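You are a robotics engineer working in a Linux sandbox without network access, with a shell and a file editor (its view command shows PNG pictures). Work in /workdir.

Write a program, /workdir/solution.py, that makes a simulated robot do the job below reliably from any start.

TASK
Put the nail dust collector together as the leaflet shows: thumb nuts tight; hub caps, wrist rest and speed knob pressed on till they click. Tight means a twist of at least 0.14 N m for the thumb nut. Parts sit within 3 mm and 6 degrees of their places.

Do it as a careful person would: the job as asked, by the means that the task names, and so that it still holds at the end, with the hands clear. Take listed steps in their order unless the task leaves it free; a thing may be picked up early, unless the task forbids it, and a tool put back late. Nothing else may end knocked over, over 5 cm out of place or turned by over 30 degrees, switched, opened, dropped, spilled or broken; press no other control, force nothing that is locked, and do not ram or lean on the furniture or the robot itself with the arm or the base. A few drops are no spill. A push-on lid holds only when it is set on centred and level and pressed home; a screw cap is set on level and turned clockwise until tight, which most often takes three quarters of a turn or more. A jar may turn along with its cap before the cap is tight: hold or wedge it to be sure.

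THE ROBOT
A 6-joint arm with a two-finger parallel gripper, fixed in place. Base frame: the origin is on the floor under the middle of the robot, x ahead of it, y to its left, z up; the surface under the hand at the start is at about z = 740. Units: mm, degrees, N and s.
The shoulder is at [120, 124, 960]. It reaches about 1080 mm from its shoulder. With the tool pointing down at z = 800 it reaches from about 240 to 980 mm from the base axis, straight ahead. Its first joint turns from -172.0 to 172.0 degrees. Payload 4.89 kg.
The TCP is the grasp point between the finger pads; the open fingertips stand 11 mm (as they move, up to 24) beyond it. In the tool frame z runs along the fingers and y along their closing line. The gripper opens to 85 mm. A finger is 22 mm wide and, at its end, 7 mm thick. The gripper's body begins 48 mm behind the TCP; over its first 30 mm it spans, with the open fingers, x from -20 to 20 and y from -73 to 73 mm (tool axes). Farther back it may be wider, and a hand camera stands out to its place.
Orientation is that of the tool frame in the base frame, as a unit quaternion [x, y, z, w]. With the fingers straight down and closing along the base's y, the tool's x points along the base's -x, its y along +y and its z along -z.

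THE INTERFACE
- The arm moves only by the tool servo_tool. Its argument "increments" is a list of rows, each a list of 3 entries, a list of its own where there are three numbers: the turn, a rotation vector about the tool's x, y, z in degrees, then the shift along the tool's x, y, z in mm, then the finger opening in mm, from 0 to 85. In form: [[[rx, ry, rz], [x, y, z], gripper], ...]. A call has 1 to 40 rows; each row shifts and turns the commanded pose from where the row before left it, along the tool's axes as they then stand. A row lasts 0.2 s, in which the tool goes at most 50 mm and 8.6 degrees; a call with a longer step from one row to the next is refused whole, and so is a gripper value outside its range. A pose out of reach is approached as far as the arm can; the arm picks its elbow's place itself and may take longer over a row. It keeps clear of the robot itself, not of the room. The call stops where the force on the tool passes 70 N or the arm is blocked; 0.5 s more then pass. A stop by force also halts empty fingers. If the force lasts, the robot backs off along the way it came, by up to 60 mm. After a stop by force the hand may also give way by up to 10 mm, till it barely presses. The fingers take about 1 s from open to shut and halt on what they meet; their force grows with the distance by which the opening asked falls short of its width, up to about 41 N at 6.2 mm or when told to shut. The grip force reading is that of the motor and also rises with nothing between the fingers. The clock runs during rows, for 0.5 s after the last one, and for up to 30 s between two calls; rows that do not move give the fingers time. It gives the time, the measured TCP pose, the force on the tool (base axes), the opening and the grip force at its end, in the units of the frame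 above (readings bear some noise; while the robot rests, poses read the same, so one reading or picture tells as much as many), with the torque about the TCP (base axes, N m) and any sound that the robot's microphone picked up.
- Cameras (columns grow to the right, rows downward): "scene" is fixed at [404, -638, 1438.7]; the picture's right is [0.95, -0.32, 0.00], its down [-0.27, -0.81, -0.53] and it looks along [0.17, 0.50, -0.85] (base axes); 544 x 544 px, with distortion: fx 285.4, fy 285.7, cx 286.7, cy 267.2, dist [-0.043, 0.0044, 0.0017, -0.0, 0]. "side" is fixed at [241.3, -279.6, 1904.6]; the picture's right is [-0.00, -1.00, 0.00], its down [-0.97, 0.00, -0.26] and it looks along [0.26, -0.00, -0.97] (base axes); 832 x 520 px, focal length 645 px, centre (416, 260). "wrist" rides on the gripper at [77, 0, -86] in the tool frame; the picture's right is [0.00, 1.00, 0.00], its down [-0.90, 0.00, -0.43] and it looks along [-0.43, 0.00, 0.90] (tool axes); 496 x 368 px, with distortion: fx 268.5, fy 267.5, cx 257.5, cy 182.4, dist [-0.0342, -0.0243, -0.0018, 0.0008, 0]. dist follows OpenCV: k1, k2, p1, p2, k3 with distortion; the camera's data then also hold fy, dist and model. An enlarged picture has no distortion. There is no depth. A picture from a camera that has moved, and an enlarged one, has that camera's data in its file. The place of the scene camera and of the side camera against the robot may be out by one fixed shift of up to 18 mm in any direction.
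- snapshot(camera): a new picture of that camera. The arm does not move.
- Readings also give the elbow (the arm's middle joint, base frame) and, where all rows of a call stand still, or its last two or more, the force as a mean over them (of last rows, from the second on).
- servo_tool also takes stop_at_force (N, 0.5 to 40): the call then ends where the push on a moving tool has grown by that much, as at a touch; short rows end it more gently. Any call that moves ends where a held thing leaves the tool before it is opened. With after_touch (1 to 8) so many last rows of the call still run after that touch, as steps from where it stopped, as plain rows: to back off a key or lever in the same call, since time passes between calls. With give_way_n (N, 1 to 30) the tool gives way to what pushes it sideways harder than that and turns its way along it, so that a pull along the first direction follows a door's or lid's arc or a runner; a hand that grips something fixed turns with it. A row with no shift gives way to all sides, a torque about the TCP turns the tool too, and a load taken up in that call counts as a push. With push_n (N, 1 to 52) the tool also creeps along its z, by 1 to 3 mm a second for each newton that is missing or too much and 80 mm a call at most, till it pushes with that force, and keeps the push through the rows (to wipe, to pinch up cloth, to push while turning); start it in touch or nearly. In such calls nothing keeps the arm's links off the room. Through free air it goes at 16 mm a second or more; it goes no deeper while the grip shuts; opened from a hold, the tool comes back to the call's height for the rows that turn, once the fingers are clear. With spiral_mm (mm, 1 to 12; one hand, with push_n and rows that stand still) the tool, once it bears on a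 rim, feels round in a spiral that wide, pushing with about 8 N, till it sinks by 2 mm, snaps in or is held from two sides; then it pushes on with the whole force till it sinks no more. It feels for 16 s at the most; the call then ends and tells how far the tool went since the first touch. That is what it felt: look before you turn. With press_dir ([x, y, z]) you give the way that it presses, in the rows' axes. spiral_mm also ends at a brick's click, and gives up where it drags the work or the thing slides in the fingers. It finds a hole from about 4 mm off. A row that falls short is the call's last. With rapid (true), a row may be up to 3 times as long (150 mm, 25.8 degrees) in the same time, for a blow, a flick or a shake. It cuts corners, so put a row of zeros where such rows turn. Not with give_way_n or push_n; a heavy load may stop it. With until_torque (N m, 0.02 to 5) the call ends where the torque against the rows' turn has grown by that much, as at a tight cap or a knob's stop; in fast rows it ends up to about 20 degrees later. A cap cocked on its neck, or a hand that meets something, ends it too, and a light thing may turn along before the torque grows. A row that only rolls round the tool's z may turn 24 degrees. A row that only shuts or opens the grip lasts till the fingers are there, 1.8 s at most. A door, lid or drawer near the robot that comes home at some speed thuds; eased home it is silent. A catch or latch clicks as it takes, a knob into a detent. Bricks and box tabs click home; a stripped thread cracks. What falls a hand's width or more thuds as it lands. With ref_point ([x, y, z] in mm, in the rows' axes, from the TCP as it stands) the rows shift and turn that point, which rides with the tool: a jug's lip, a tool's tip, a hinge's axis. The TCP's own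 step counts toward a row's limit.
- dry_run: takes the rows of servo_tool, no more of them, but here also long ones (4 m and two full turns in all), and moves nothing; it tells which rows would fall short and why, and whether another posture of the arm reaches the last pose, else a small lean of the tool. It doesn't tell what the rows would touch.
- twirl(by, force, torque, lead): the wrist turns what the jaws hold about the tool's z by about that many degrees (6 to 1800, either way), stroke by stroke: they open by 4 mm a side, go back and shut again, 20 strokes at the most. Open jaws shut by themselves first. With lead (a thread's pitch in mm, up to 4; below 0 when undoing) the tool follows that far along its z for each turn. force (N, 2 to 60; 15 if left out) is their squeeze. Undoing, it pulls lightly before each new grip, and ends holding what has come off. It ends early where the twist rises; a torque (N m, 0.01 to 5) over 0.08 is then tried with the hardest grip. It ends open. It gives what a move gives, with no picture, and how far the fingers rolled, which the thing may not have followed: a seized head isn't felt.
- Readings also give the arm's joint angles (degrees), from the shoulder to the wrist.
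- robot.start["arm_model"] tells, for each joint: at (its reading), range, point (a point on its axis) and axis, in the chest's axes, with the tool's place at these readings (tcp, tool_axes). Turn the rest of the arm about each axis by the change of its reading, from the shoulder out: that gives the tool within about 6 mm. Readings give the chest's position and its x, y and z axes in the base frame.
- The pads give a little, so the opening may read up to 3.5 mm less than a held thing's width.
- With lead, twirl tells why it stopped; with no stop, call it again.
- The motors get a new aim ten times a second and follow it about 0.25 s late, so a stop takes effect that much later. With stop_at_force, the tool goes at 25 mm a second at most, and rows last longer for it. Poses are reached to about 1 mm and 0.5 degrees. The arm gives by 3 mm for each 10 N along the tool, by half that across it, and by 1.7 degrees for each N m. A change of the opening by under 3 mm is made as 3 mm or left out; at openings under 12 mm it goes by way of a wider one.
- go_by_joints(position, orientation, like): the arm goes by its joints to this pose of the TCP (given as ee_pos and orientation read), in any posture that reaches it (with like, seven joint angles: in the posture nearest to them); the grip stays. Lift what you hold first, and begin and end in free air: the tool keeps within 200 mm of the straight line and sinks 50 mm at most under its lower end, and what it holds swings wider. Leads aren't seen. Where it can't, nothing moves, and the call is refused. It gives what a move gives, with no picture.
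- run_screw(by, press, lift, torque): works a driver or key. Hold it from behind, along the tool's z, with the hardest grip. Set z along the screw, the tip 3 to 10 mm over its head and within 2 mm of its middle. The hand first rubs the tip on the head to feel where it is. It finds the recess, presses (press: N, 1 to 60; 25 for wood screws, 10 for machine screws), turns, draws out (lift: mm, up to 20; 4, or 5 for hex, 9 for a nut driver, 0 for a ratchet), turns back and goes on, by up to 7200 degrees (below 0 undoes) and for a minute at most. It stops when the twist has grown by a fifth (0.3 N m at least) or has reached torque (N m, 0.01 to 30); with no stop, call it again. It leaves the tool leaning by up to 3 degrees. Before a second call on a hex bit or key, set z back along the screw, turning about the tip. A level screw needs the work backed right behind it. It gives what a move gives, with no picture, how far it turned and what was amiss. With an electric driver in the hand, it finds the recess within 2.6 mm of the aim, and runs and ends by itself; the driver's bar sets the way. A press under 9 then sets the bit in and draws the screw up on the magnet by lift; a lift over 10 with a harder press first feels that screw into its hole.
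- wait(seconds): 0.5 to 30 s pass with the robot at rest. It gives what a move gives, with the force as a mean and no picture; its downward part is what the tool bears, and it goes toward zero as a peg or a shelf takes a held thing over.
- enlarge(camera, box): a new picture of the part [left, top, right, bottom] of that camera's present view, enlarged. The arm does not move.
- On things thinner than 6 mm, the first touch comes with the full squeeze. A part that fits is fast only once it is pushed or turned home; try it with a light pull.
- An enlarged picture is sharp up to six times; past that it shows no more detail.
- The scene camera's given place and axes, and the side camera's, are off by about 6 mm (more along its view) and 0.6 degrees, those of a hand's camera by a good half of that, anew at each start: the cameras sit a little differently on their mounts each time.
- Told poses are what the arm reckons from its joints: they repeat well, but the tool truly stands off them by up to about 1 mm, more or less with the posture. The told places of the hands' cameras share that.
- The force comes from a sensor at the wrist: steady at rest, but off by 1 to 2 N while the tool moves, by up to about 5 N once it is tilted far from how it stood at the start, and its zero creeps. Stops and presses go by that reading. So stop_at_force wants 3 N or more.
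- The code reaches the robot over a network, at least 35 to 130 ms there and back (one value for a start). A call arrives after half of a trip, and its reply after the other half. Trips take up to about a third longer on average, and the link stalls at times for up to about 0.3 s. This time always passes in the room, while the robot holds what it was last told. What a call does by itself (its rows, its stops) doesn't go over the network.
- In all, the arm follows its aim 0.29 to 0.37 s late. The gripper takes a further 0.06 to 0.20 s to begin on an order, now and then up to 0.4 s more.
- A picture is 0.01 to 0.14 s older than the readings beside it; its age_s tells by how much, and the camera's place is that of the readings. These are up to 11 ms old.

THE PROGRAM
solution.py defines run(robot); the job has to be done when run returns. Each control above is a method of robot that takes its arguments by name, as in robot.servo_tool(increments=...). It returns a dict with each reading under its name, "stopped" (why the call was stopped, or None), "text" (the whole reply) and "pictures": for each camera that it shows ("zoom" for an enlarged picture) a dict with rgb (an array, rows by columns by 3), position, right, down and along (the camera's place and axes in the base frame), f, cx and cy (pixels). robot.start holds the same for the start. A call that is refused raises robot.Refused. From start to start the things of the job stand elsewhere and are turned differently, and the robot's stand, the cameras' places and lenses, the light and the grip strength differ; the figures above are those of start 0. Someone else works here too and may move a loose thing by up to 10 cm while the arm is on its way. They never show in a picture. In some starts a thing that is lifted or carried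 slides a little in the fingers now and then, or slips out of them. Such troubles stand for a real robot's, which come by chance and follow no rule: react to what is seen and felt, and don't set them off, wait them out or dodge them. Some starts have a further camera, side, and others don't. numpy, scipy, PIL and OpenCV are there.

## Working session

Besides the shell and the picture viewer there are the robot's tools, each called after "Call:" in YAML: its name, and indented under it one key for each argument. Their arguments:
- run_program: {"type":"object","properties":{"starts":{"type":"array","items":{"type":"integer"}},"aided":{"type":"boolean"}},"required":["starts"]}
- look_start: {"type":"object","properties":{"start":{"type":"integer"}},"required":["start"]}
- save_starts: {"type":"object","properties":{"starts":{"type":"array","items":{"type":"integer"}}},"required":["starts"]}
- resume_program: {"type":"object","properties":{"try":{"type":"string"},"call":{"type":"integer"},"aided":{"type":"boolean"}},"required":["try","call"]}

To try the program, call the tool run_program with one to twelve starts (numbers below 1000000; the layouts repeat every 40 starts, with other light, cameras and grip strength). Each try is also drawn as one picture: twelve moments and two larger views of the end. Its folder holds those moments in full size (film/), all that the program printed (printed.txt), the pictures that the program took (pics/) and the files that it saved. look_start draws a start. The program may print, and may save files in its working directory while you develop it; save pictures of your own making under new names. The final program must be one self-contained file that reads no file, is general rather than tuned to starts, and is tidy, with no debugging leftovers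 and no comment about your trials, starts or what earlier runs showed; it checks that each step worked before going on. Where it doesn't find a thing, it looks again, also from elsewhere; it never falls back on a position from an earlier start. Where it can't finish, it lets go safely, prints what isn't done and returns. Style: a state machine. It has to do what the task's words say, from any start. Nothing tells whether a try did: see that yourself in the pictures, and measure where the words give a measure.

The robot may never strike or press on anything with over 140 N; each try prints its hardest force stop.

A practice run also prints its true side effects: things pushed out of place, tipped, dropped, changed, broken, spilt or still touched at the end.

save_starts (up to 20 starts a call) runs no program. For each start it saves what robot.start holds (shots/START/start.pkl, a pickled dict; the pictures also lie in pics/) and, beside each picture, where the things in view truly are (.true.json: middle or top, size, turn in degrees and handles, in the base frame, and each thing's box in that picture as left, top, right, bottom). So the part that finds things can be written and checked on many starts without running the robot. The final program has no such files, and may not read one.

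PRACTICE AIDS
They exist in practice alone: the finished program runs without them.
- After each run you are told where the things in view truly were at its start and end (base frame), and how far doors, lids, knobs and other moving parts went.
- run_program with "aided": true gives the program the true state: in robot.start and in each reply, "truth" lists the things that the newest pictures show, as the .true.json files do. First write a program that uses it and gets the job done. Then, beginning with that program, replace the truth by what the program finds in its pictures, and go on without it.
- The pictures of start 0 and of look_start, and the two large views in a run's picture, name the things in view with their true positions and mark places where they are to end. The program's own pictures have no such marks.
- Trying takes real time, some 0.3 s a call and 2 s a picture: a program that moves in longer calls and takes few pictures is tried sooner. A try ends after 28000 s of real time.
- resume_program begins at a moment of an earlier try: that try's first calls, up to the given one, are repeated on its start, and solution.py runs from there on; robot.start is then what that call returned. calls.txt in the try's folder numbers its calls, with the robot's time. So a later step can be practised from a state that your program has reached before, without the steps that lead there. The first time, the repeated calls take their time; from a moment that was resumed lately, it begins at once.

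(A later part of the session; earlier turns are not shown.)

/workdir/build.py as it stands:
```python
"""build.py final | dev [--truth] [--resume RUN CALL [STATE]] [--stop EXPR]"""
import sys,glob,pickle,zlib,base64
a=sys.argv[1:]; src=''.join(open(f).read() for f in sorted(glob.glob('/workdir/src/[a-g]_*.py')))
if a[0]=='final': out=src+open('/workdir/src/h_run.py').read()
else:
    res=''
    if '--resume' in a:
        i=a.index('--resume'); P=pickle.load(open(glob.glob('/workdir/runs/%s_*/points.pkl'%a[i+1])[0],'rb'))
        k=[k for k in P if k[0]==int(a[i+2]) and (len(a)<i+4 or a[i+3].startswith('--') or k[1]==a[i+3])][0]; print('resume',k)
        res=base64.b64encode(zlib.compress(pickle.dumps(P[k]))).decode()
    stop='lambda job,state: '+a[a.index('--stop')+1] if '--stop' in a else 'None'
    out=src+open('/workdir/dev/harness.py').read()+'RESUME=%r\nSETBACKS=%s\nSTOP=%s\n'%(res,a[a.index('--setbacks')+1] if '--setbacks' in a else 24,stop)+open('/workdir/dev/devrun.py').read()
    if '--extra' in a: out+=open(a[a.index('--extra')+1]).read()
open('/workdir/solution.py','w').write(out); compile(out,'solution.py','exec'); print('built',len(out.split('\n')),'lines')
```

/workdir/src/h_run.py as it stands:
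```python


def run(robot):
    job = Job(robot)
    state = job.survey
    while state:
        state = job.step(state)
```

```bash
cd /workdir; ls; wc -l src/*.py dev/*.py build.py; ls runs | tail -8
```

```text
build.py
dev
pics
runs
shots
solution.py
src
start0
tmp
   136 src/a_geometry.py
   160 src/b_parts.py
   278 src/c_vision.py
   102 src/d_search.py
   209 src/e_arm.py
   238 src/f_pilot.py
   388 src/g_job.py
     7 src/h_run.py
    17 dev/bias.py
    35 dev/devrun.py
    60 dev/dims.py
     9 dev/ed.py
    94 dev/eng0.py
    24 dev/exp1.py
    29 dev/exp2.py
    28 dev/exp3.py
    36 dev/exp4.py
    41 dev/explib.py
    67 dev/harness.py
     9 dev/lib.py
    60 dev/meas.py
    54 dev/mock.py
    14 dev/mont.py
    11 dev/moves.py
    25 dev/short.py
     6 dev/showfits.py
    11 dev/surveys.py
     7 dev/truth.py
    14 build.py
  2169 total
015_start23
015_start36
016_start0
016_start12
016_start19
016_start21
016_start29
016_start7
```

```bash
cd /workdir; cat src/a_geometry.py src/b_parts.py
```

```text
"""Puts the nail dust collector together as its leaflet shows.

Every part is known as a set of convex solids. The hand camera finds the parts by colour and then fits
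their outlines; the same solids keep the arm clear of things. A state machine (class Job) takes the
parts one by one through locate, pick, carry, insert, fasten and check.
Units: mm, degrees, N. Poses are 4 x 4 matrices in the base frame.
"""
import itertools
import math
from dataclasses import dataclass
from functools import cached_property

import cv2
import numpy as np
from numpy.linalg import inv, norm
from scipy.spatial import ConvexHull
from scipy.spatial.transform import Rotation

TABLE_Z = 740.0
UP = np.array([0.0, 0.0, 1.0])


# ---------------------------------------------------------------- geometry

def shift(x=0.0, y=0.0, z=0.0):
    pose = np.eye(4)
    pose[:3, 3] = x, y, z
    return pose


def turn(x=0.0, y=0.0, z=0.0):
    """A turn by this rotation vector."""
    pose = np.eye(4)
    pose[:3, :3] = cv2.Rodrigues(np.radians([float(x), float(y), float(z)]))[0]
    return pose


def flat(x, y, z, yaw=0.0):
    return shift(x, y, z) @ turn(z=yaw)


def nudge(step):
    """The pose for six numbers: a shift, then a rotation vector."""
    return shift(*step[:3]) @ turn(*step[3:])


def steps_of(pose):
    return np.r_[pose[:3, 3], Rotation.from_matrix(pose[:3, :3]).as_rotvec(degrees=True)]


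def apply(pose, points):
    return np.asarray(points, float) @ pose[:3, :3].T + pose[:3, 3]


def unit(vectors):
    return vectors / np.maximum(norm(vectors, axis=-1, keepdims=True), 1e-9)


def wrap(angle, period=360.0):
    return (angle + period / 2) % period - period / 2


def yaw_of(pose):
    return math.degrees(math.atan2(pose[1, 0], pose[0, 0]))


def tilt_of(pose):
    return math.degrees(math.acos(np.clip(pose[2, 2], -1, 1)))


def heading(angle):
    return np.array([math.cos(math.radians(angle)), math.sin(math.radians(angle)), 0.0])


def hand_down(position, yaw, lean=0.0):
    """A tool pose with the fingers down and the camera looking toward yaw; lean swings the fingers that way."""
    return flat(*position, yaw) @ turn(y=180.0 - lean)


class Solid:
    """A convex piece of a thing. Only pieces that are 'sharp' lend their outline to a fit."""

    def __init__(self, points, colour, sharp=True):
        self.points = np.asarray(points, float)
        self.planes = np.unique(ConvexHull(self.points).equations.round(5), axis=0)
        self.low, self.high = self.points.min(0), self.points.max(0)
        self.colour, self.sharp = colour, sharp

    def skin(self, spacing):
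        """Points along all edges of the piece, at most this far apart."""
        pairs = {tuple(sorted(pair)) for face in ConvexHull(self.points).simplices
                 for pair in itertools.combinations(face, 2)}
        points = np.vstack([np.linspace(*self.points[[a, b]], 2 + int(norm(self.points[a] - self.points[b]) / spacing))
                            for a, b in pairs])
        return points[np.unique((points / (0.6 * spacing)).round(), axis=0, return_index=True)[1]]

    @cached_property
    def rim(self):
        return self.points if norm(self.high - self.low) < 100 else np.vstack([self.points, self.skin(25)])

    def distance(self, points):
        """How far each point is from the piece (a lower bound); below zero within it."""
        across = (points @ self.planes[:, :3].T + self.planes[:, 3]).max(1)
        return np.where(across > 0, np.maximum(across, norm(points - np.clip(points, self.low, self.high), axis=1)), across)

    def inside(self, count):
        """Random points within the piece."""
        points = np.random.default_rng(0).uniform(self.low, self.high, (200 * count, 3))
        return points[self.distance(points) < 0][:count]


def box(xs, ys, zs, colour, sharp=True):
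    return Solid(list(itertools.product(xs, ys, zs)), colour, sharp)


def lathe(rings, colour, at=(0, 0), sharp=True):
    """A round piece from its (radius, height) rings."""
    return Solid([radius * heading(angle) + (*at, z) for radius, z in rings for angle in range(0, 360, 12)],
                 colour, sharp)


def cushion(half_x, half_y, zs, fillet, colour):
    arc = (0, 22.5, 45, 67.5, 90)
    corner = [(half_x - fillet, half_y - fillet, (zs[1] - zs[0]) / 2 - fillet)
              + fillet * (math.cos(math.radians(up)) * heading(around) + math.sin(math.radians(up)) * UP)
              for up in arc for around in arc]
    points = np.vstack([np.array(corner) * signs for signs in itertools.product((1, -1), repeat=3)])
    return Solid(points + UP * sum(zs) / 2, colour)


def walls(half_x, half_y, thickness, zs, colour, at=(0, 0)):
    (x, y), inner_x, inner_y = at, half_x - thickness, half_y - thickness
    return ([box((x + s * inner_x, x + s * half_x), (y - half_y, y + half_y), zs, colour) for s in (1, -1)]
            + [box((x - half_x, x + half_x), (y + s * inner_y, y + s * half_y), zs, colour) for s in (1, -1)])


# ---------------------------------------------------------------- the parts

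class Kind:
    """A sort of thing. Its frame has its origin under its middle, on the face that it stands on.

    period: the turn after which it looks the same (0 for round things).
    grips: (width, direction of closing in its frame or None for any, height of the fingertips).
    """

    def __init__(self, name, solids, period, grips=()):
        self.name, self.solids, self.period, self.grips = name, solids, period, grips
        self.low = np.min([solid.low for solid in solids], axis=0)
        self.high = np.max([solid.high for solid in solids], axis=0)
        self.radius = max(norm(solid.points[:, :2], axis=1).max() for solid in solids)
        self.height = self.high[2]
        self.skin = np.vstack([solid.skin(4.0 if self.radius < 45 else 8.0) for solid in solids])

    @cached_property
    def filling(self):
        """Points spread through the thing, in random order, and their colours."""
        solids = [solid for solid in self.solids if solid.sharp and solid.colour != "hole"]
        areas = np.array([ConvexHull(solid.points).area for solid in solids])
        groups = [solid.inside(math.ceil(200 * share)) for solid, share in zip(solids, areas / areas.sum())]
        colours = np.repeat([solid.colour for solid in solids], [len(group) for group in groups])
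        order = np.random.default_rng(0).permutation(len(colours))
        return np.vstack(groups)[order], colours[order]


@dataclass(eq=False)
class Thing:
    kind: Kind
    pose: np.ndarray

    @property
    def place(self):
        return self.pose[:3, 3]

    @property
    def skin(self):
        return apply(self.pose, self.kind.skin)

    @property
    def bottom(self):
        return self.skin[:, 2].min()

    def distance(self, points):
        """How far each point is from the thing (a lower bound)."""
        local = apply(inv(self.pose), points)
        result = norm(local - np.clip(local, self.kind.low, self.kind.high), axis=1)
        near = np.flatnonzero(result < 80)
        if len(near):
            result[near] = np.min([solid.distance(local[near]) for solid in self.kind.solids], axis=0)
        return result


NUT_PITCH, NUT_TORQUE = 0.8, 0.2
GRILLE_SLATS = [(x, y, 3) for x in (-80, 80) for y in (-20, 0, 20)]
POCKETS = [(46, 27), (-46, 27)]
STUDS = [(109, 59), (-109, -5), (-109, 59), (109, -5)]


def base_solids():
    solids = [box((-122, 122), (-87, 87), (4, 12), "white"),
              box((-122, 122), (-87, -35.5), (4.5, 34), "white"),
              lathe([(3, 34), (3, 44), (2, 45)], "steel", (88, -61))]
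    solids += [lathe([(5, 34), (5, 45), (4, 46)], "steel", (x, -61)) for x in (-75, 25)]
    solids += [lathe([(2.5, 12), (2.5, 107), (1.5, 108)], "steel", at) for at in STUDS]
    solids += [box((x - 12, x + 12), (y - 2, y + 2), (12, 22), "white", False) for x in (-60, 60) for y in (-26, 80)]
    for at in POCKETS:
        solids += walls(21.4, 21.4, 3, (12, 20), "black", at)
    return solids


def rotor_solids():
    def blade(middle, span):
        return Solid([(14.5 + 23.7 * s) * heading(middle + 13 * s + u * (24 - 4.8 * s)) + UP * (5.9 + 3.7 * u + dz)
                      for s in span for u in (-1, -0.5, 0, 0.5, 1) for dz in (-0.5, 0.5)], "teal")

    return ([lathe([(14.9, 0), (14.9, 18)], "teal"), lathe([(3.35, 18), (3.35, 18.05)], "hole")]
            + [blade(k * 360 / 7, span) for k in range(7) for span in ((0, 0.5), (0.5, 1))])


BASE = Kind("base", base_solids(), 360)
MOTOR = Kind("fan motor", [box((-18, 18), (-18, 18), (0, 6), "black"),
                           lathe([(16, 6), (16, 23), (15, 24)], "steel"),
                           lathe([(6, 24), (6, 26)], "gold"),
                           lathe([(3, 26), (3, 51), (2, 52)], "steel", sharp=False)], 90, [(32, None, 11)])
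ROTOR = Kind("fan rotor", rotor_solids(), 360 / 7, [(30, None, 11.5)])
CAP = Kind("hub cap", [lathe([(9, 0), (9, 10.8), (6.3, 12), (3, 12.8), (0.1, 13)], "red")], 0, [(18, None, 2.5)])
DUCT = Kind("fan duct", walls(95.8, 49.8, 2.2, (0, 83), "white") + [box((-2, 2), (-48, 48), (21, 59.5), "white")],
            180, [(4, 0, 47)])
FILTER = Kind("filter", walls(92, 46, 3.5, (0, 10), "black") + [box((-89, 89), (-43, 43), (1, 8), "paper"),
                                                                box((-3, 3), (-44, 44), (3, 21.5), "black")],
              180, [(6, 0, 11.5)])
GRILLE = Kind("grille", [box((-119, 119), (-52, 52), (0, 3), "copper"), box((-6, 6), (-23.5, 23.5), (3, 16), "copper")],
              180, [(12, 0, 4.5), (48, 90, 4.5)])
NUT = Kind("thumb nut", [lathe([(9.8, 3.5), (9.8, 13)], "black"), lathe([(6.5, 0), (6.5, 3.5)], "black"),
                         lathe([(3, 13), (3, 13.05)], "hole")], 0, [(20, None, 3)])
KNOB = Kind("speed knob", [lathe([(12.7, 0), (12.7, 14.5), (11, 15.5), (0.1, 16)], "gold")], 0, [(26, None, 3)])
REST = Kind("wrist rest", [box((-74.7, 74.7), (-20.8, 20.8), (0, 15), "black"),
                           cushion(75.9, 22.4, (15, 54), 8.2, "plum")], 180, [(45, 90, 40)])
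LEAFLET = Kind("leaflet", [Solid([(x + dx, y, z) for x, z in ((0, 0), (151, 262)) for dx in (0, 3) for y in (-212, 212)],
                                 "white")], 360)
BEHIND_LEAFLET = Kind("stand and wall", [
    Solid([(x, y, z) for x, z in ((3, 0), (154, 262), (180, 0)) for y in (-211, 211)], "white", False),
    box((185, 300), (-900, 900), (0, 700), "table", False)], 360)
PARTS = (DUCT, GRILLE, FILTER, REST, ROTOR, MOTOR, KNOB, CAP, NUT)


@dataclass(eq=False)
class Seat:
    """Where a part belongs, in the frame of the base. The other figures are heights of the part over that place.

    hover: from here it goes straight down. guide: here it meets what guides it. entered: below this it is in.
    """
    kind: Kind
    pose: np.ndarray
    hover: float
    guide: float
    entered: float = 1.5
    joint: str = "loose"


def leaflet_steps():
    return ([Seat(MOTOR, shift(*at, 12), 45, 8) for at in POCKETS]
            + [Seat(ROTOR, shift(*at, 38), 75, 26) for at in POCKETS]
            + [Seat(CAP, shift(*at, 56), 40, 8, 4.5, "click") for at in POCKETS]
            + [Seat(DUCT, shift(0, 27, 12), 115, 10),
               Seat(FILTER, shift(0, 27, 72.5), 70, 22.5),
               Seat(GRILLE, shift(0, 27, 95), 60, 13)]
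            + [Seat(NUT, shift(*at, 98), 40, 10, 6.5, "thread") for at in STUDS]
            + [Seat(KNOB, shift(88, -61, 34), 40, 11, 6, "click"),
               Seat(REST, shift(-25, -61, 34), 90, 12, 7, "click")])


class Scene:
    """What is known to stand on the table. surface holds points at which the table is known to be."""

    def __init__(self):
        self.base = self.leaflet = None
        self.loose, self.filled, self.surface = [], [], []
        self.empty = leaflet_steps()

    def on_base(self, seat):
        return Thing(seat.kind, self.base.pose @ seat.pose)

    def assembly(self):
        """The base and all that is on it, as one kind of thing."""
        return Kind(BASE.name, BASE.solids + [Solid(apply(seat.pose, solid.points), solid.colour, solid.sharp)
                                              for seat in self.filled for solid in seat.kind.solids], 360)

    def finished(self):
        """What will stand there when the job is done."""
        return [thing for thing in self.things() if thing not in self.loose] + [*map(self.on_base, self.empty)]

    def things(self, but=None):
        things = [self.leaflet, Thing(BEHIND_LEAFLET, self.leaflet.pose)] if self.leaflet else []
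        things += [self.base, *map(self.on_base, self.filled)] if self.base else []
        return [thing for thing in things + self.loose
                if not (but and thing.kind is but.kind and norm(thing.place - but.place) < 5)]
```

```bash
cd /workdir; cat src/c_vision.py src/d_search.py
```

```text
# ---------------------------------------------------------------- seeing: outlines

# Colours against the table's, on a log scale: (lightness, red over green, blue over green), and how much each varies.
COLOURS = {"table": ((-0.1, 0.01, -0.01), (0.3, 0.04, 0.035)),
           "white": ((0.12, 0.15, -0.125), (0.3, 0.035, 0.035)),
           "steel": ((-0.35, 0.13, -0.11), (0.25, 0.04, 0.04)),
           "black": ((-1.1, 0.08, -0.05), (0.28, 0.07, 0.07)),
           "hole": ((-1.7, 0.1, -0.06), (0.2, 0.07, 0.07)),
           "hand": ((-1.3, 0.12, -0.1), (0.3, 0.05, 0.05)),
           "teal": ((-0.5, -0.65, -0.06), (0.35, 0.22, 0.06)),
           "red": ((-0.48, 0.87, -0.16), (0.3, 0.2, 0.08)),
           "gold": ((-0.35, 0.27, -0.57), (0.4, 0.08, 0.12)),
           "plum": ((-0.54, 0.53, 0.11), (0.25, 0.1, 0.06)),
           "copper": ((-0.35, 0.32, -0.17), (0.25, 0.1, 0.07)),
           "paper": ((-0.48, 0.19, -0.27), (0.25, 0.035, 0.04))}
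HUES = np.array([[1 / 3, 1 / 3, 1 / 3], [1, -1, 0], [0, -1, 1]], np.float32)
EDGE_INSET = 0.34
CAMERA = shift(76.5, 0, -86.4) @ turn(y=-25.5) @ turn(z=90)


def tones(logs):
    """Log colours on a scale on which a change of hue counts for more than shade does."""
    return logs - 0.55 * logs.mean(-1, keepdims=True)


TONES = {name: tones(inv(HUES) @ middle) for name, (middle, _) in COLOURS.items()}


def blurred(rgb, width):
    return cv2.GaussianBlur(rgb.astype(np.float32), (0, 0), width) + 12


def hues_of(rgb):
    return np.log(blurred(rgb, 0.8)) @ HUES.T


def table_colour(hues, guess=None):
    """The colour of the table, which serves as the white balance. It is the bluest of the large surfaces."""
    hues = hues.reshape(-1, 3)
    lit = hues[hues[:, 0] > 4.3]
    if guess is None:
        order = np.argsort(lit[:, 1] - lit[:, 2])
        guess = np.median(lit[order[:len(order) // 4]], axis=0)
    table = lit[norm(lit[:, 1:] - guess[1:], axis=1) < 0.06]
    return np.median(table, axis=0) if len(table) > 0.03 * len(hues) else guess


class View:
    """A picture of the hand camera.

    mount corrects the told place of the camera, table is the table's colour, and hiding lists what is in the way.
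    """

    def __init__(self, picture, mount, table, hiding=()):
        self.rgb, self.mount, self.table, self.hiding = picture["rgb"], mount, table, list(hiding)
        self.size = np.array(self.rgb.shape[1::-1])
        self.focus = np.array([picture["f"], picture.get("fy", picture["f"])])
        self.centre = np.array([picture["cx"], picture["cy"]]) - 0.5
        self.warp = picture.get("dist")
        self.told = shift(*picture["position"])
        self.told[:3, :3] = Rotation.from_matrix(
            np.column_stack([picture["right"], picture["down"], picture["along"]])).as_matrix()

    @property
    def pose(self):
        return self.told @ self.mount

    @cached_property
    def tones(self):
        """The log scale is taken as straight about each pixel's surroundings, so that it doesn't shift edges."""
        around = blurred(self.rgb, 3.5)
        return tones(np.log(around) + blurred(self.rgb, 0.7) / around - 1)

    @cached_property
    def shares(self):
        """For each colour, a map of how surely each pixel has it."""
        hues = hues_of(self.rgb)
        hues -= table_colour(hues, self.table)
        odds = {name: (1 + (((hues - middle) / spread) ** 2).sum(2) / 6) ** -4.5
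                for name, (middle, spread) in COLOURS.items() if name not in ("hole", "hand")}
        total = sum(odds.values()) + 0.003
        shares = {name: (odd / total).astype(np.float32) for name, odd in odds.items()}
        white, steel, black = shares["white"], shares["steel"], shares["black"]
        return dict(shares, white=white + 0.8 * steel, steel=steel + white + 0.5 * black,
                    black=black + 0.3 * steel, hole=black + 0.3 * steel)

    def project(self, points):
        local = apply(inv(self.pose), points)
        x, y = (local[:, :2] / np.maximum(local[:, 2:], 1.0)).T
        if self.warp is not None:
            k1, k2, p1, p2, k3 = self.warp
            r2 = np.minimum(x * x + y * y, 1.6)
            radial = 1 + r2 * (k1 + r2 * (k2 + r2 * k3))
            x, y = (x * radial + 2 * p1 * x * y + p2 * (r2 + 2 * x * x),
                    y * radial + 2 * p2 * x * y + p1 * (r2 + 2 * y * y))
        return np.column_stack([x, y]) * self.focus + self.centre

    def shows(self, pixels):
        return ((pixels > 3) & (pixels < self.size - 4)).all(1)


def cast(things, eye, points):
    """What the rays from the eye through the points meet first: how far beyond the point (mm), and its colour."""
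    rays, depth = unit(points - eye), norm(points - eye, axis=1)
    first = (TABLE_Z - 1 - eye[2]) / np.minimum(rays[:, 2], -1e-6)
    colour = np.full(len(points), "table", object)
    for thing in things:
        origin, local = apply(inv(thing.pose), eye), rays @ thing.pose[:3, :3]
        for solid in thing.kind.solids:
            middle = (solid.low + solid.high) / 2 - origin
            near = np.flatnonzero(middle @ middle - (local @ middle) ** 2 < norm(solid.high - solid.low) ** 2 / 4)
            if len(near):
                slope = local[near] @ solid.planes[:, :3].T
                at = -(solid.planes[:, :3] @ origin + solid.planes[:, 3]) / np.where(slope == 0, 1e-9, slope)
                enter, leave = np.where(slope < 0, at, -1e9).max(1), np.where(slope >= 0, at, 1e9).min(1)
                hit = (0 < enter) & (enter < leave) & (enter < first[near])
                first[near[hit]], colour[near[hit]] = enter[hit], solid.colour
    return first - depth, colour


class Outline:
    """The edges of a thing that should show in a view, and how strongly the picture has an edge near each.

    reach (mm) is how far to either side is searched.
    """

    def __init__(self, view, thing, others, reach):
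        self.view = view
        eye = view.pose[:3, 3]
        points, along, outward, own = self._silhouettes(thing)
        pixel = norm(points - eye, axis=1, keepdims=True) / view.focus[0]
        scene = [thing, *view.hiding, *others]
        beyond, inner = cast(scene, eye, points - 1.2 * pixel * outward)
        outer = cast(scene, eye, points + 1.5 * pixel * outward)[1]
        keep = (view.shows(view.project(points)) & (inner == own) & (outer != own) & (outer != "hand")
                & (cast(scene, eye, points)[0] > -0.8))
        self.points, self.pixel = points[keep], pixel[keep, 0]
        self.count = len(self.points)
        if self.count:
            contrast = np.array([TONES[a] - TONES[b] for a, b in zip(outer[keep], own[keep])])
            self._probe(along[keep], outward[keep], unit(contrast), max(2.5, reach / np.median(self.pixel)))

    def _silhouettes(self, thing):
        eye, found = self.view.pose[:3, 3], [(np.zeros((0, 3)),) * 3 + (np.zeros(0, object),)]
        for solid in thing.kind.solids:
            corners = apply(thing.pose, solid.points)
            local = apply(inv(self.view.pose), corners)
            if not solid.sharp or local[:, 2].min() < 5:
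                continue
            pixels = (local[:, :2] / local[:, 2:] * self.view.focus).astype(np.float32)
            start = cv2.convexHull(pixels, returnPoints=False)[:, 0]
            end = np.roll(start, -1)
            lengths = norm(pixels[end] - pixels[start], axis=1)
            run = np.r_[0, np.cumsum(lengths)]
            at = np.linspace(0, run[-1], int(np.clip(run[-1] / 5, 10, 500)), endpoint=False) + 0.01
            side = np.searchsorted(run, at) - 1
            chord = corners[end[side]] - corners[start[side]]
            points = corners[start[side]] + chord * ((at - run[side]) / lengths[side])[:, None]
            outward = unit(np.cross(chord, points - eye))
            outward *= np.sign(((points - corners.mean(0)) * outward).sum(1))[:, None]
            found.append((points, unit(chord), outward, np.full(len(points), solid.colour, object)))
        return [np.concatenate(column) for column in zip(*found)]

    def _probe(self, along, outward, contrast, reach):
        view = self.view
        pixels = view.project(self.points)
        tangent = unit(view.project(self.points + 0.1 * along) - pixels)
        normal = tangent[:, ::-1] * (1, -1)
        normal *= np.sign(((view.project(self.points + 0.1 * outward) - pixels) * normal).sum(1))[:, None]
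        self.gradient = np.column_stack([((view.project(self.points + 0.1 * axis) - pixels) * normal).sum(1) / 0.1
                                         for axis in np.eye(3)])
        offsets = np.arange(-2 * math.ceil(reach) - 2, 2 * math.ceil(reach) + 3) / 2
        profile = 0
        for aside in (-1.2, 0, 1.2):
            grid = (pixels + aside * tangent - EDGE_INSET * normal)[:, None] + offsets[:, None] * normal[:, None]
            grid = grid.astype(np.float32)
            profile += cv2.remap(view.tones, grid[..., 0], grid[..., 1], cv2.INTER_LINEAR,
                                 borderMode=cv2.BORDER_REPLICATE) / 3
        self.offsets = offsets[1:-1]
        self.strength = ((profile[:, 2:] - profile[:, :-2]) * contrast[:, None]).sum(2)

    def jacobian(self, frame):
        """Pixels of edge travel for each mm and degree that the thing moves in this frame."""
        lever = np.cross(self.points - frame[:3, 3], self.gradient)
        return np.hstack([self.gradient @ frame[:3, :3], np.radians(lever @ frame[:3, :3])])

    def edges(self):
        """For each point: how far off the picture's edge is (pixels), and whether there is one."""
        left, middle, right = self.strength[:, :-2], self.strength[:, 1:-1], self.strength[:, 2:]
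        peaks = np.where((middle >= left) & (middle >= right), middle, 0)
        best = np.argmax(peaks * np.exp(-0.8 * (self.offsets[1:-1] / self.offsets[-1]) ** 2), axis=1)
        a, b, c, peak = (values[np.arange(self.count), best] for values in (left, middle, right, peaks))
        between = np.clip(0.5 * (a - c) / np.minimum(a - 2 * b + c, -1e-6), -0.5, 0.5)
        return self.offsets[best + 1] + 0.5 * between, peak > 0.025

    def support(self, travel, slack):
        """The edge strength met by each column of edge travels, allowing for some pixels of slack."""
        width = 2 * int(2 * slack) + 1
        strength = np.tanh(cv2.dilate(self.strength.astype(np.float32), np.ones((1, width))) / 0.1)
        strength = np.pad(cv2.blur(np.maximum(strength, 0), (width, 1)), ((0, 0), (1, 1)))
        column = np.clip(((travel - self.offsets[0]) * 2 + 1.5).astype(int), 0, strength.shape[1] - 1)
        return np.take_along_axis(strength, column, axis=1).sum(0)

    def matched(self):
        offset, found = self.edges()
        return (found & (abs(offset) < 0.9 + 0.2 / self.pixel)).sum()

    def equations(self, jacobian, step, slack):
        """Robust normal equations for a step; points along one edge share their errors, so they weigh little."""
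        offset, found = self.edges()
        noise = np.hypot(0.4, 0.12 / self.pixel)
        miss = (offset - jacobian @ step) / np.maximum(1.5 * noise, slack / self.pixel)
        weighted = jacobian.T * (found / (1 + miss ** 2) ** 2 / noise ** 2 * min(1, 40 / self.count))
        return weighted @ jacobian, weighted @ offset


def search_step(outlines, frame, spread):
    """The step within the spread that lays the outlines on the most edges, by narrowing random search."""
    random = np.random.default_rng(0)
    jacobians = [outline.jacobian(frame) for outline in outlines]
    travel = np.median(np.concatenate([norm(jacobian * spread, axis=1) for jacobian in jacobians]))
    steps = random.uniform(-1, 1, (3000, 6)) * spread
    for share in (0.14, 0.06, 0.025):
        score = sum(o.support(j @ steps.T, share * travel) for o, j in zip(outlines, jacobians))
        score *= 1 - 0.04 * ((steps / np.maximum(spread, 1e-6)) ** 2).sum(1)
        best = steps[np.argsort(-score)[:20]]
        steps = np.repeat(best, 60, axis=0) + random.normal(0, 0.6 * share, (1200, 6)) * spread
    return best[0]


def fit(views, thing, others, spread, frame=None):
    """Lays the thing's outline on the pictures.

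    spread: how far it may be off, along and about the axes of the frame (its own, if none is given).
    Returns the fitted thing, and the share of its outline that was found.
    """
    spread = np.asarray(spread, float)
    frame = thing.pose if frame is None else frame
    offset = inv(frame) @ thing.pose
    prior = np.diag(1 / np.maximum(spread, 1e-3) ** 2)
    wide = spread[:3].max() + np.radians(spread[3:].max()) * thing.kind.radius
    total = np.zeros(6)
    for reach in (wide, 1.5, 0.8, 0.6) if wide > 1.5 else (wide, 0.8, 0.6):
        thing = Thing(thing.kind, frame @ nudge(total) @ offset)
        outlines = [o for o in (Outline(view, thing, others, reach) for view in views) if o.count]
        count = sum(outline.count for outline in outlines)
        if count < 12:
            return thing, 0.0
        moved = frame @ shift(*total[:3])
        if reach > 1.5:
            total = search_step(outlines, moved, spread)
            continue
        step, jacobians = np.zeros(6), [outline.jacobian(moved) for outline in outlines]
        for slack in (reach / 2, reach / 4, 0):
            sums = [o.equations(j, step, slack) for o, j in zip(outlines, jacobians)]
            step = np.linalg.solve(prior + sum(s[0] for s in sums), sum(s[1] for s in sums) - prior @ total)
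        total = total + step
    return Thing(thing.kind, frame @ nudge(total) @ offset), sum(outline.matched() for outline in outlines) / count


def calibrate(views, thing, others):
    """Fits the camera's mount and the thing's pose to views of the thing from all sides."""
    prior = np.diag(1 / np.array([4, 4, 8, 0.6, 0.6, 0.6, 20, 20, 0.5, 1e-3, 1e-3, 20]) ** 2)
    pose, total = thing.pose, np.zeros(12)
    for reach in (8, 6, 4, 2.5, 1.5, 0.8, 0.6):
        outlines = [o for o in (Outline(view, thing, others, reach) for view in views) if o.count]
        jacobians = [np.hstack([-o.jacobian(o.view.pose), o.jacobian(thing.pose)]) for o in outlines]
        step = np.zeros(12)
        for slack in (reach, reach / 2, reach / 4):
            sums = [o.equations(j, step, slack) for o, j in zip(outlines, jacobians)]
            step = np.linalg.solve(prior + sum(s[0] for s in sums), sum(s[1] for s in sums) - prior @ total)
        total += step
        thing = Thing(thing.kind, pose @ nudge(total[6:]))
        for view in views:
            view.mount = nudge(total[:6])
    return nudge(total[:6]), thing, sum(o.matched() for o in outlines) / max(1, sum(o.count for o in outlines))


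# ---------------------------------------------------------------- seeing: finding things

def cover(view, things, grow):
    """A map of the pixels that these things take up, grown by some pixels."""
    mask = np.zeros(view.size[::-1], np.uint8)
    for thing in things:
        for solid in thing.kind.solids:
            points = apply(thing.pose, solid.rim)
            local = apply(inv(view.pose), points)
            points = points[(local[:, 2] > 10) & (norm(local[:, :2], axis=1) < 3 * local[:, 2])]
            if len(points) > 2:
                cv2.fillConvexPoly(mask, cv2.convexHull(view.project(points).round().astype(np.int32)), 1)
    return cv2.dilate(mask, np.ones((2 * grow + 1, 2 * grow + 1), np.uint8))


def likeness(views, thing, others):
    """How well the pictures' colours agree with the thing where it should show (0 to 1), and how much of it shows."""
    points = apply(thing.pose, thing.kind.filling[0])
    agreed, shown = [], np.zeros(len(points), bool)
    for view in views:
        pixels, eye = view.project(points), view.pose[:3, 3]
        beyond, colours = cast([thing], eye, points)
        seen = view.shows(pixels) & (beyond < cast([*view.hiding, *others], eye, points)[0]) & (colours != "table")
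        agreed += [view.shares[colour][y, x] for colour, (x, y) in zip(colours[seen], pixels[seen].round().astype(int))]
        shown |= seen
    return np.mean(agreed) if agreed else 0.0, shown.mean()


def pattern(thing):
    """Points in the thing whose colour shows from above, their colours, and a ring of points just outside it."""
    inside, colours = apply(thing.pose, thing.kind.filling[0]), thing.kind.filling[1]
    beyond, on_top = cast([thing], thing.place + 1e4 * UP, inside)
    inside[:, 2] += np.minimum(-beyond, 15)
    skin, top = thing.skin, thing.bottom + 130
    shown = np.flatnonzero(((on_top == colours) | (on_top == "hole")) & (inside[:, 2] < top))[:70]
    sides = ConvexHull(skin[:, :2]).equations
    depths = skin[:, :2] @ sides[:, :2].T + sides[:, 2]
    outer = np.random.default_rng(0).permutation(np.flatnonzero((depths.max(1) > -1.5) & (skin[:, 2] < top)))[:50]
    ring = skin[outer]
    ring[:, :2] += (5 + 0.07 * thing.kind.radius) * sides[depths[outer].argmax(1), :2]
    return inside[shown], colours[shown], ring


class Chart:
    """The colours that the views show over a patch of the table, level by level, where no known thing hides them."""

    def __init__(self, views, known, middle, half, cell):
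        self.views, self.known, self.cell = views, known, cell
        self.low = np.asarray(middle[:2]) - half
        self.grid = np.stack(np.meshgrid(*(np.arange(low, low + 2 * size, cell)
                                           for low, size in zip(self.low, np.broadcast_to(half, 2)))), axis=-1)
        self.clear = [1 - np.maximum(cover(view, known, 1), cover(view, view.hiding, 7)).astype(np.float32)
                      for view in views]
        self.pixels, self.levels = {}, {}

    def level(self, colour, z):
        """The share of this colour at this height; a guess where nothing shows."""
        if z not in self.pixels:
            points = np.column_stack([self.grid.reshape(-1, 2), np.full(self.grid[..., 0].size, z)])
            self.pixels[z] = [view.project(points).reshape(self.grid.shape).astype(np.float32) for view in self.views]
        if (colour, z) not in self.levels:
            share, weight = 0.02, 0.05
            for view, clear, pixels in zip(self.views, self.clear, self.pixels[z]):
                share = share + cv2.remap(view.shares[colour] * clear, pixels, None, cv2.INTER_LINEAR)
                weight = weight + cv2.remap(clear, pixels, None, cv2.INTER_LINEAR)
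            self.levels[colour, z] = share / weight
        return self.levels[colour, z]

    def mean(self, points, colours, yaw, step):
        """For each place on the chart: the mean share of the points' colours, with the points turned and set there."""
        cells = (apply(turn(z=yaw), points)[:, :2] / self.cell).round().astype(int)
        rows, columns = self.grid.shape[:2]
        total = np.zeros((rows, columns), np.float32)
        for (x, y), z, colour in zip(cells, points[:, 2], colours):
            level = self.level(colour, step * round(z / step))
            if abs(x) < columns and abs(y) < rows:
                total[max(0, -y):rows - max(0, y), max(0, -x):columns - max(0, x)] += \
                    level[max(0, y):rows + min(0, y), max(0, x):columns + min(0, x)]
        return total / len(points)

    def guesses(self, lying, count):
        """The likeliest poses of a thing that lies like this one, but elsewhere and turned."""
        kind = lying.kind
        inside, colours, ring = pattern(lying)
        period = (kind.period if kind.period >= 90 else 1) if tilt_of(lying.pose) < 20 else 360
        first, last = (-60, 60) if kind is LEAFLET else (0, period)
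        step = max(6, round(kind.height / 10))
        best, yaws = np.zeros(self.grid.shape[:2], np.float32), np.zeros(self.grid.shape[:2])
        for yaw in np.arange(first, last, np.clip(500 / kind.radius, 3, 22.5)):
            if lying.bottom < TABLE_Z + 1:
                around = self.mean(ring, ["table"] * len(ring), yaw, step)
            else:
                around = 1 - self.mean(ring, [max(colours, key=list(colours).count)] * len(ring), yaw, step)
            score = self.mean(inside, colours, yaw, step) * (0.25 + 0.75 * around)
            yaws[score > best] = yaw
            best = np.maximum(best, score)
        found = []
        while len(found) < count and best.max() > 0.2:
            row, column = np.unravel_index(best.argmax(), best.shape)
            found.append((best[row, column], flat(*self.grid[row, column], 0, yaws[row, column]) @ lying.pose))
            best[norm(self.grid - self.grid[row, column], axis=2) < np.clip(0.8 * kind.radius, 16, 60)] = 0
        return found
```

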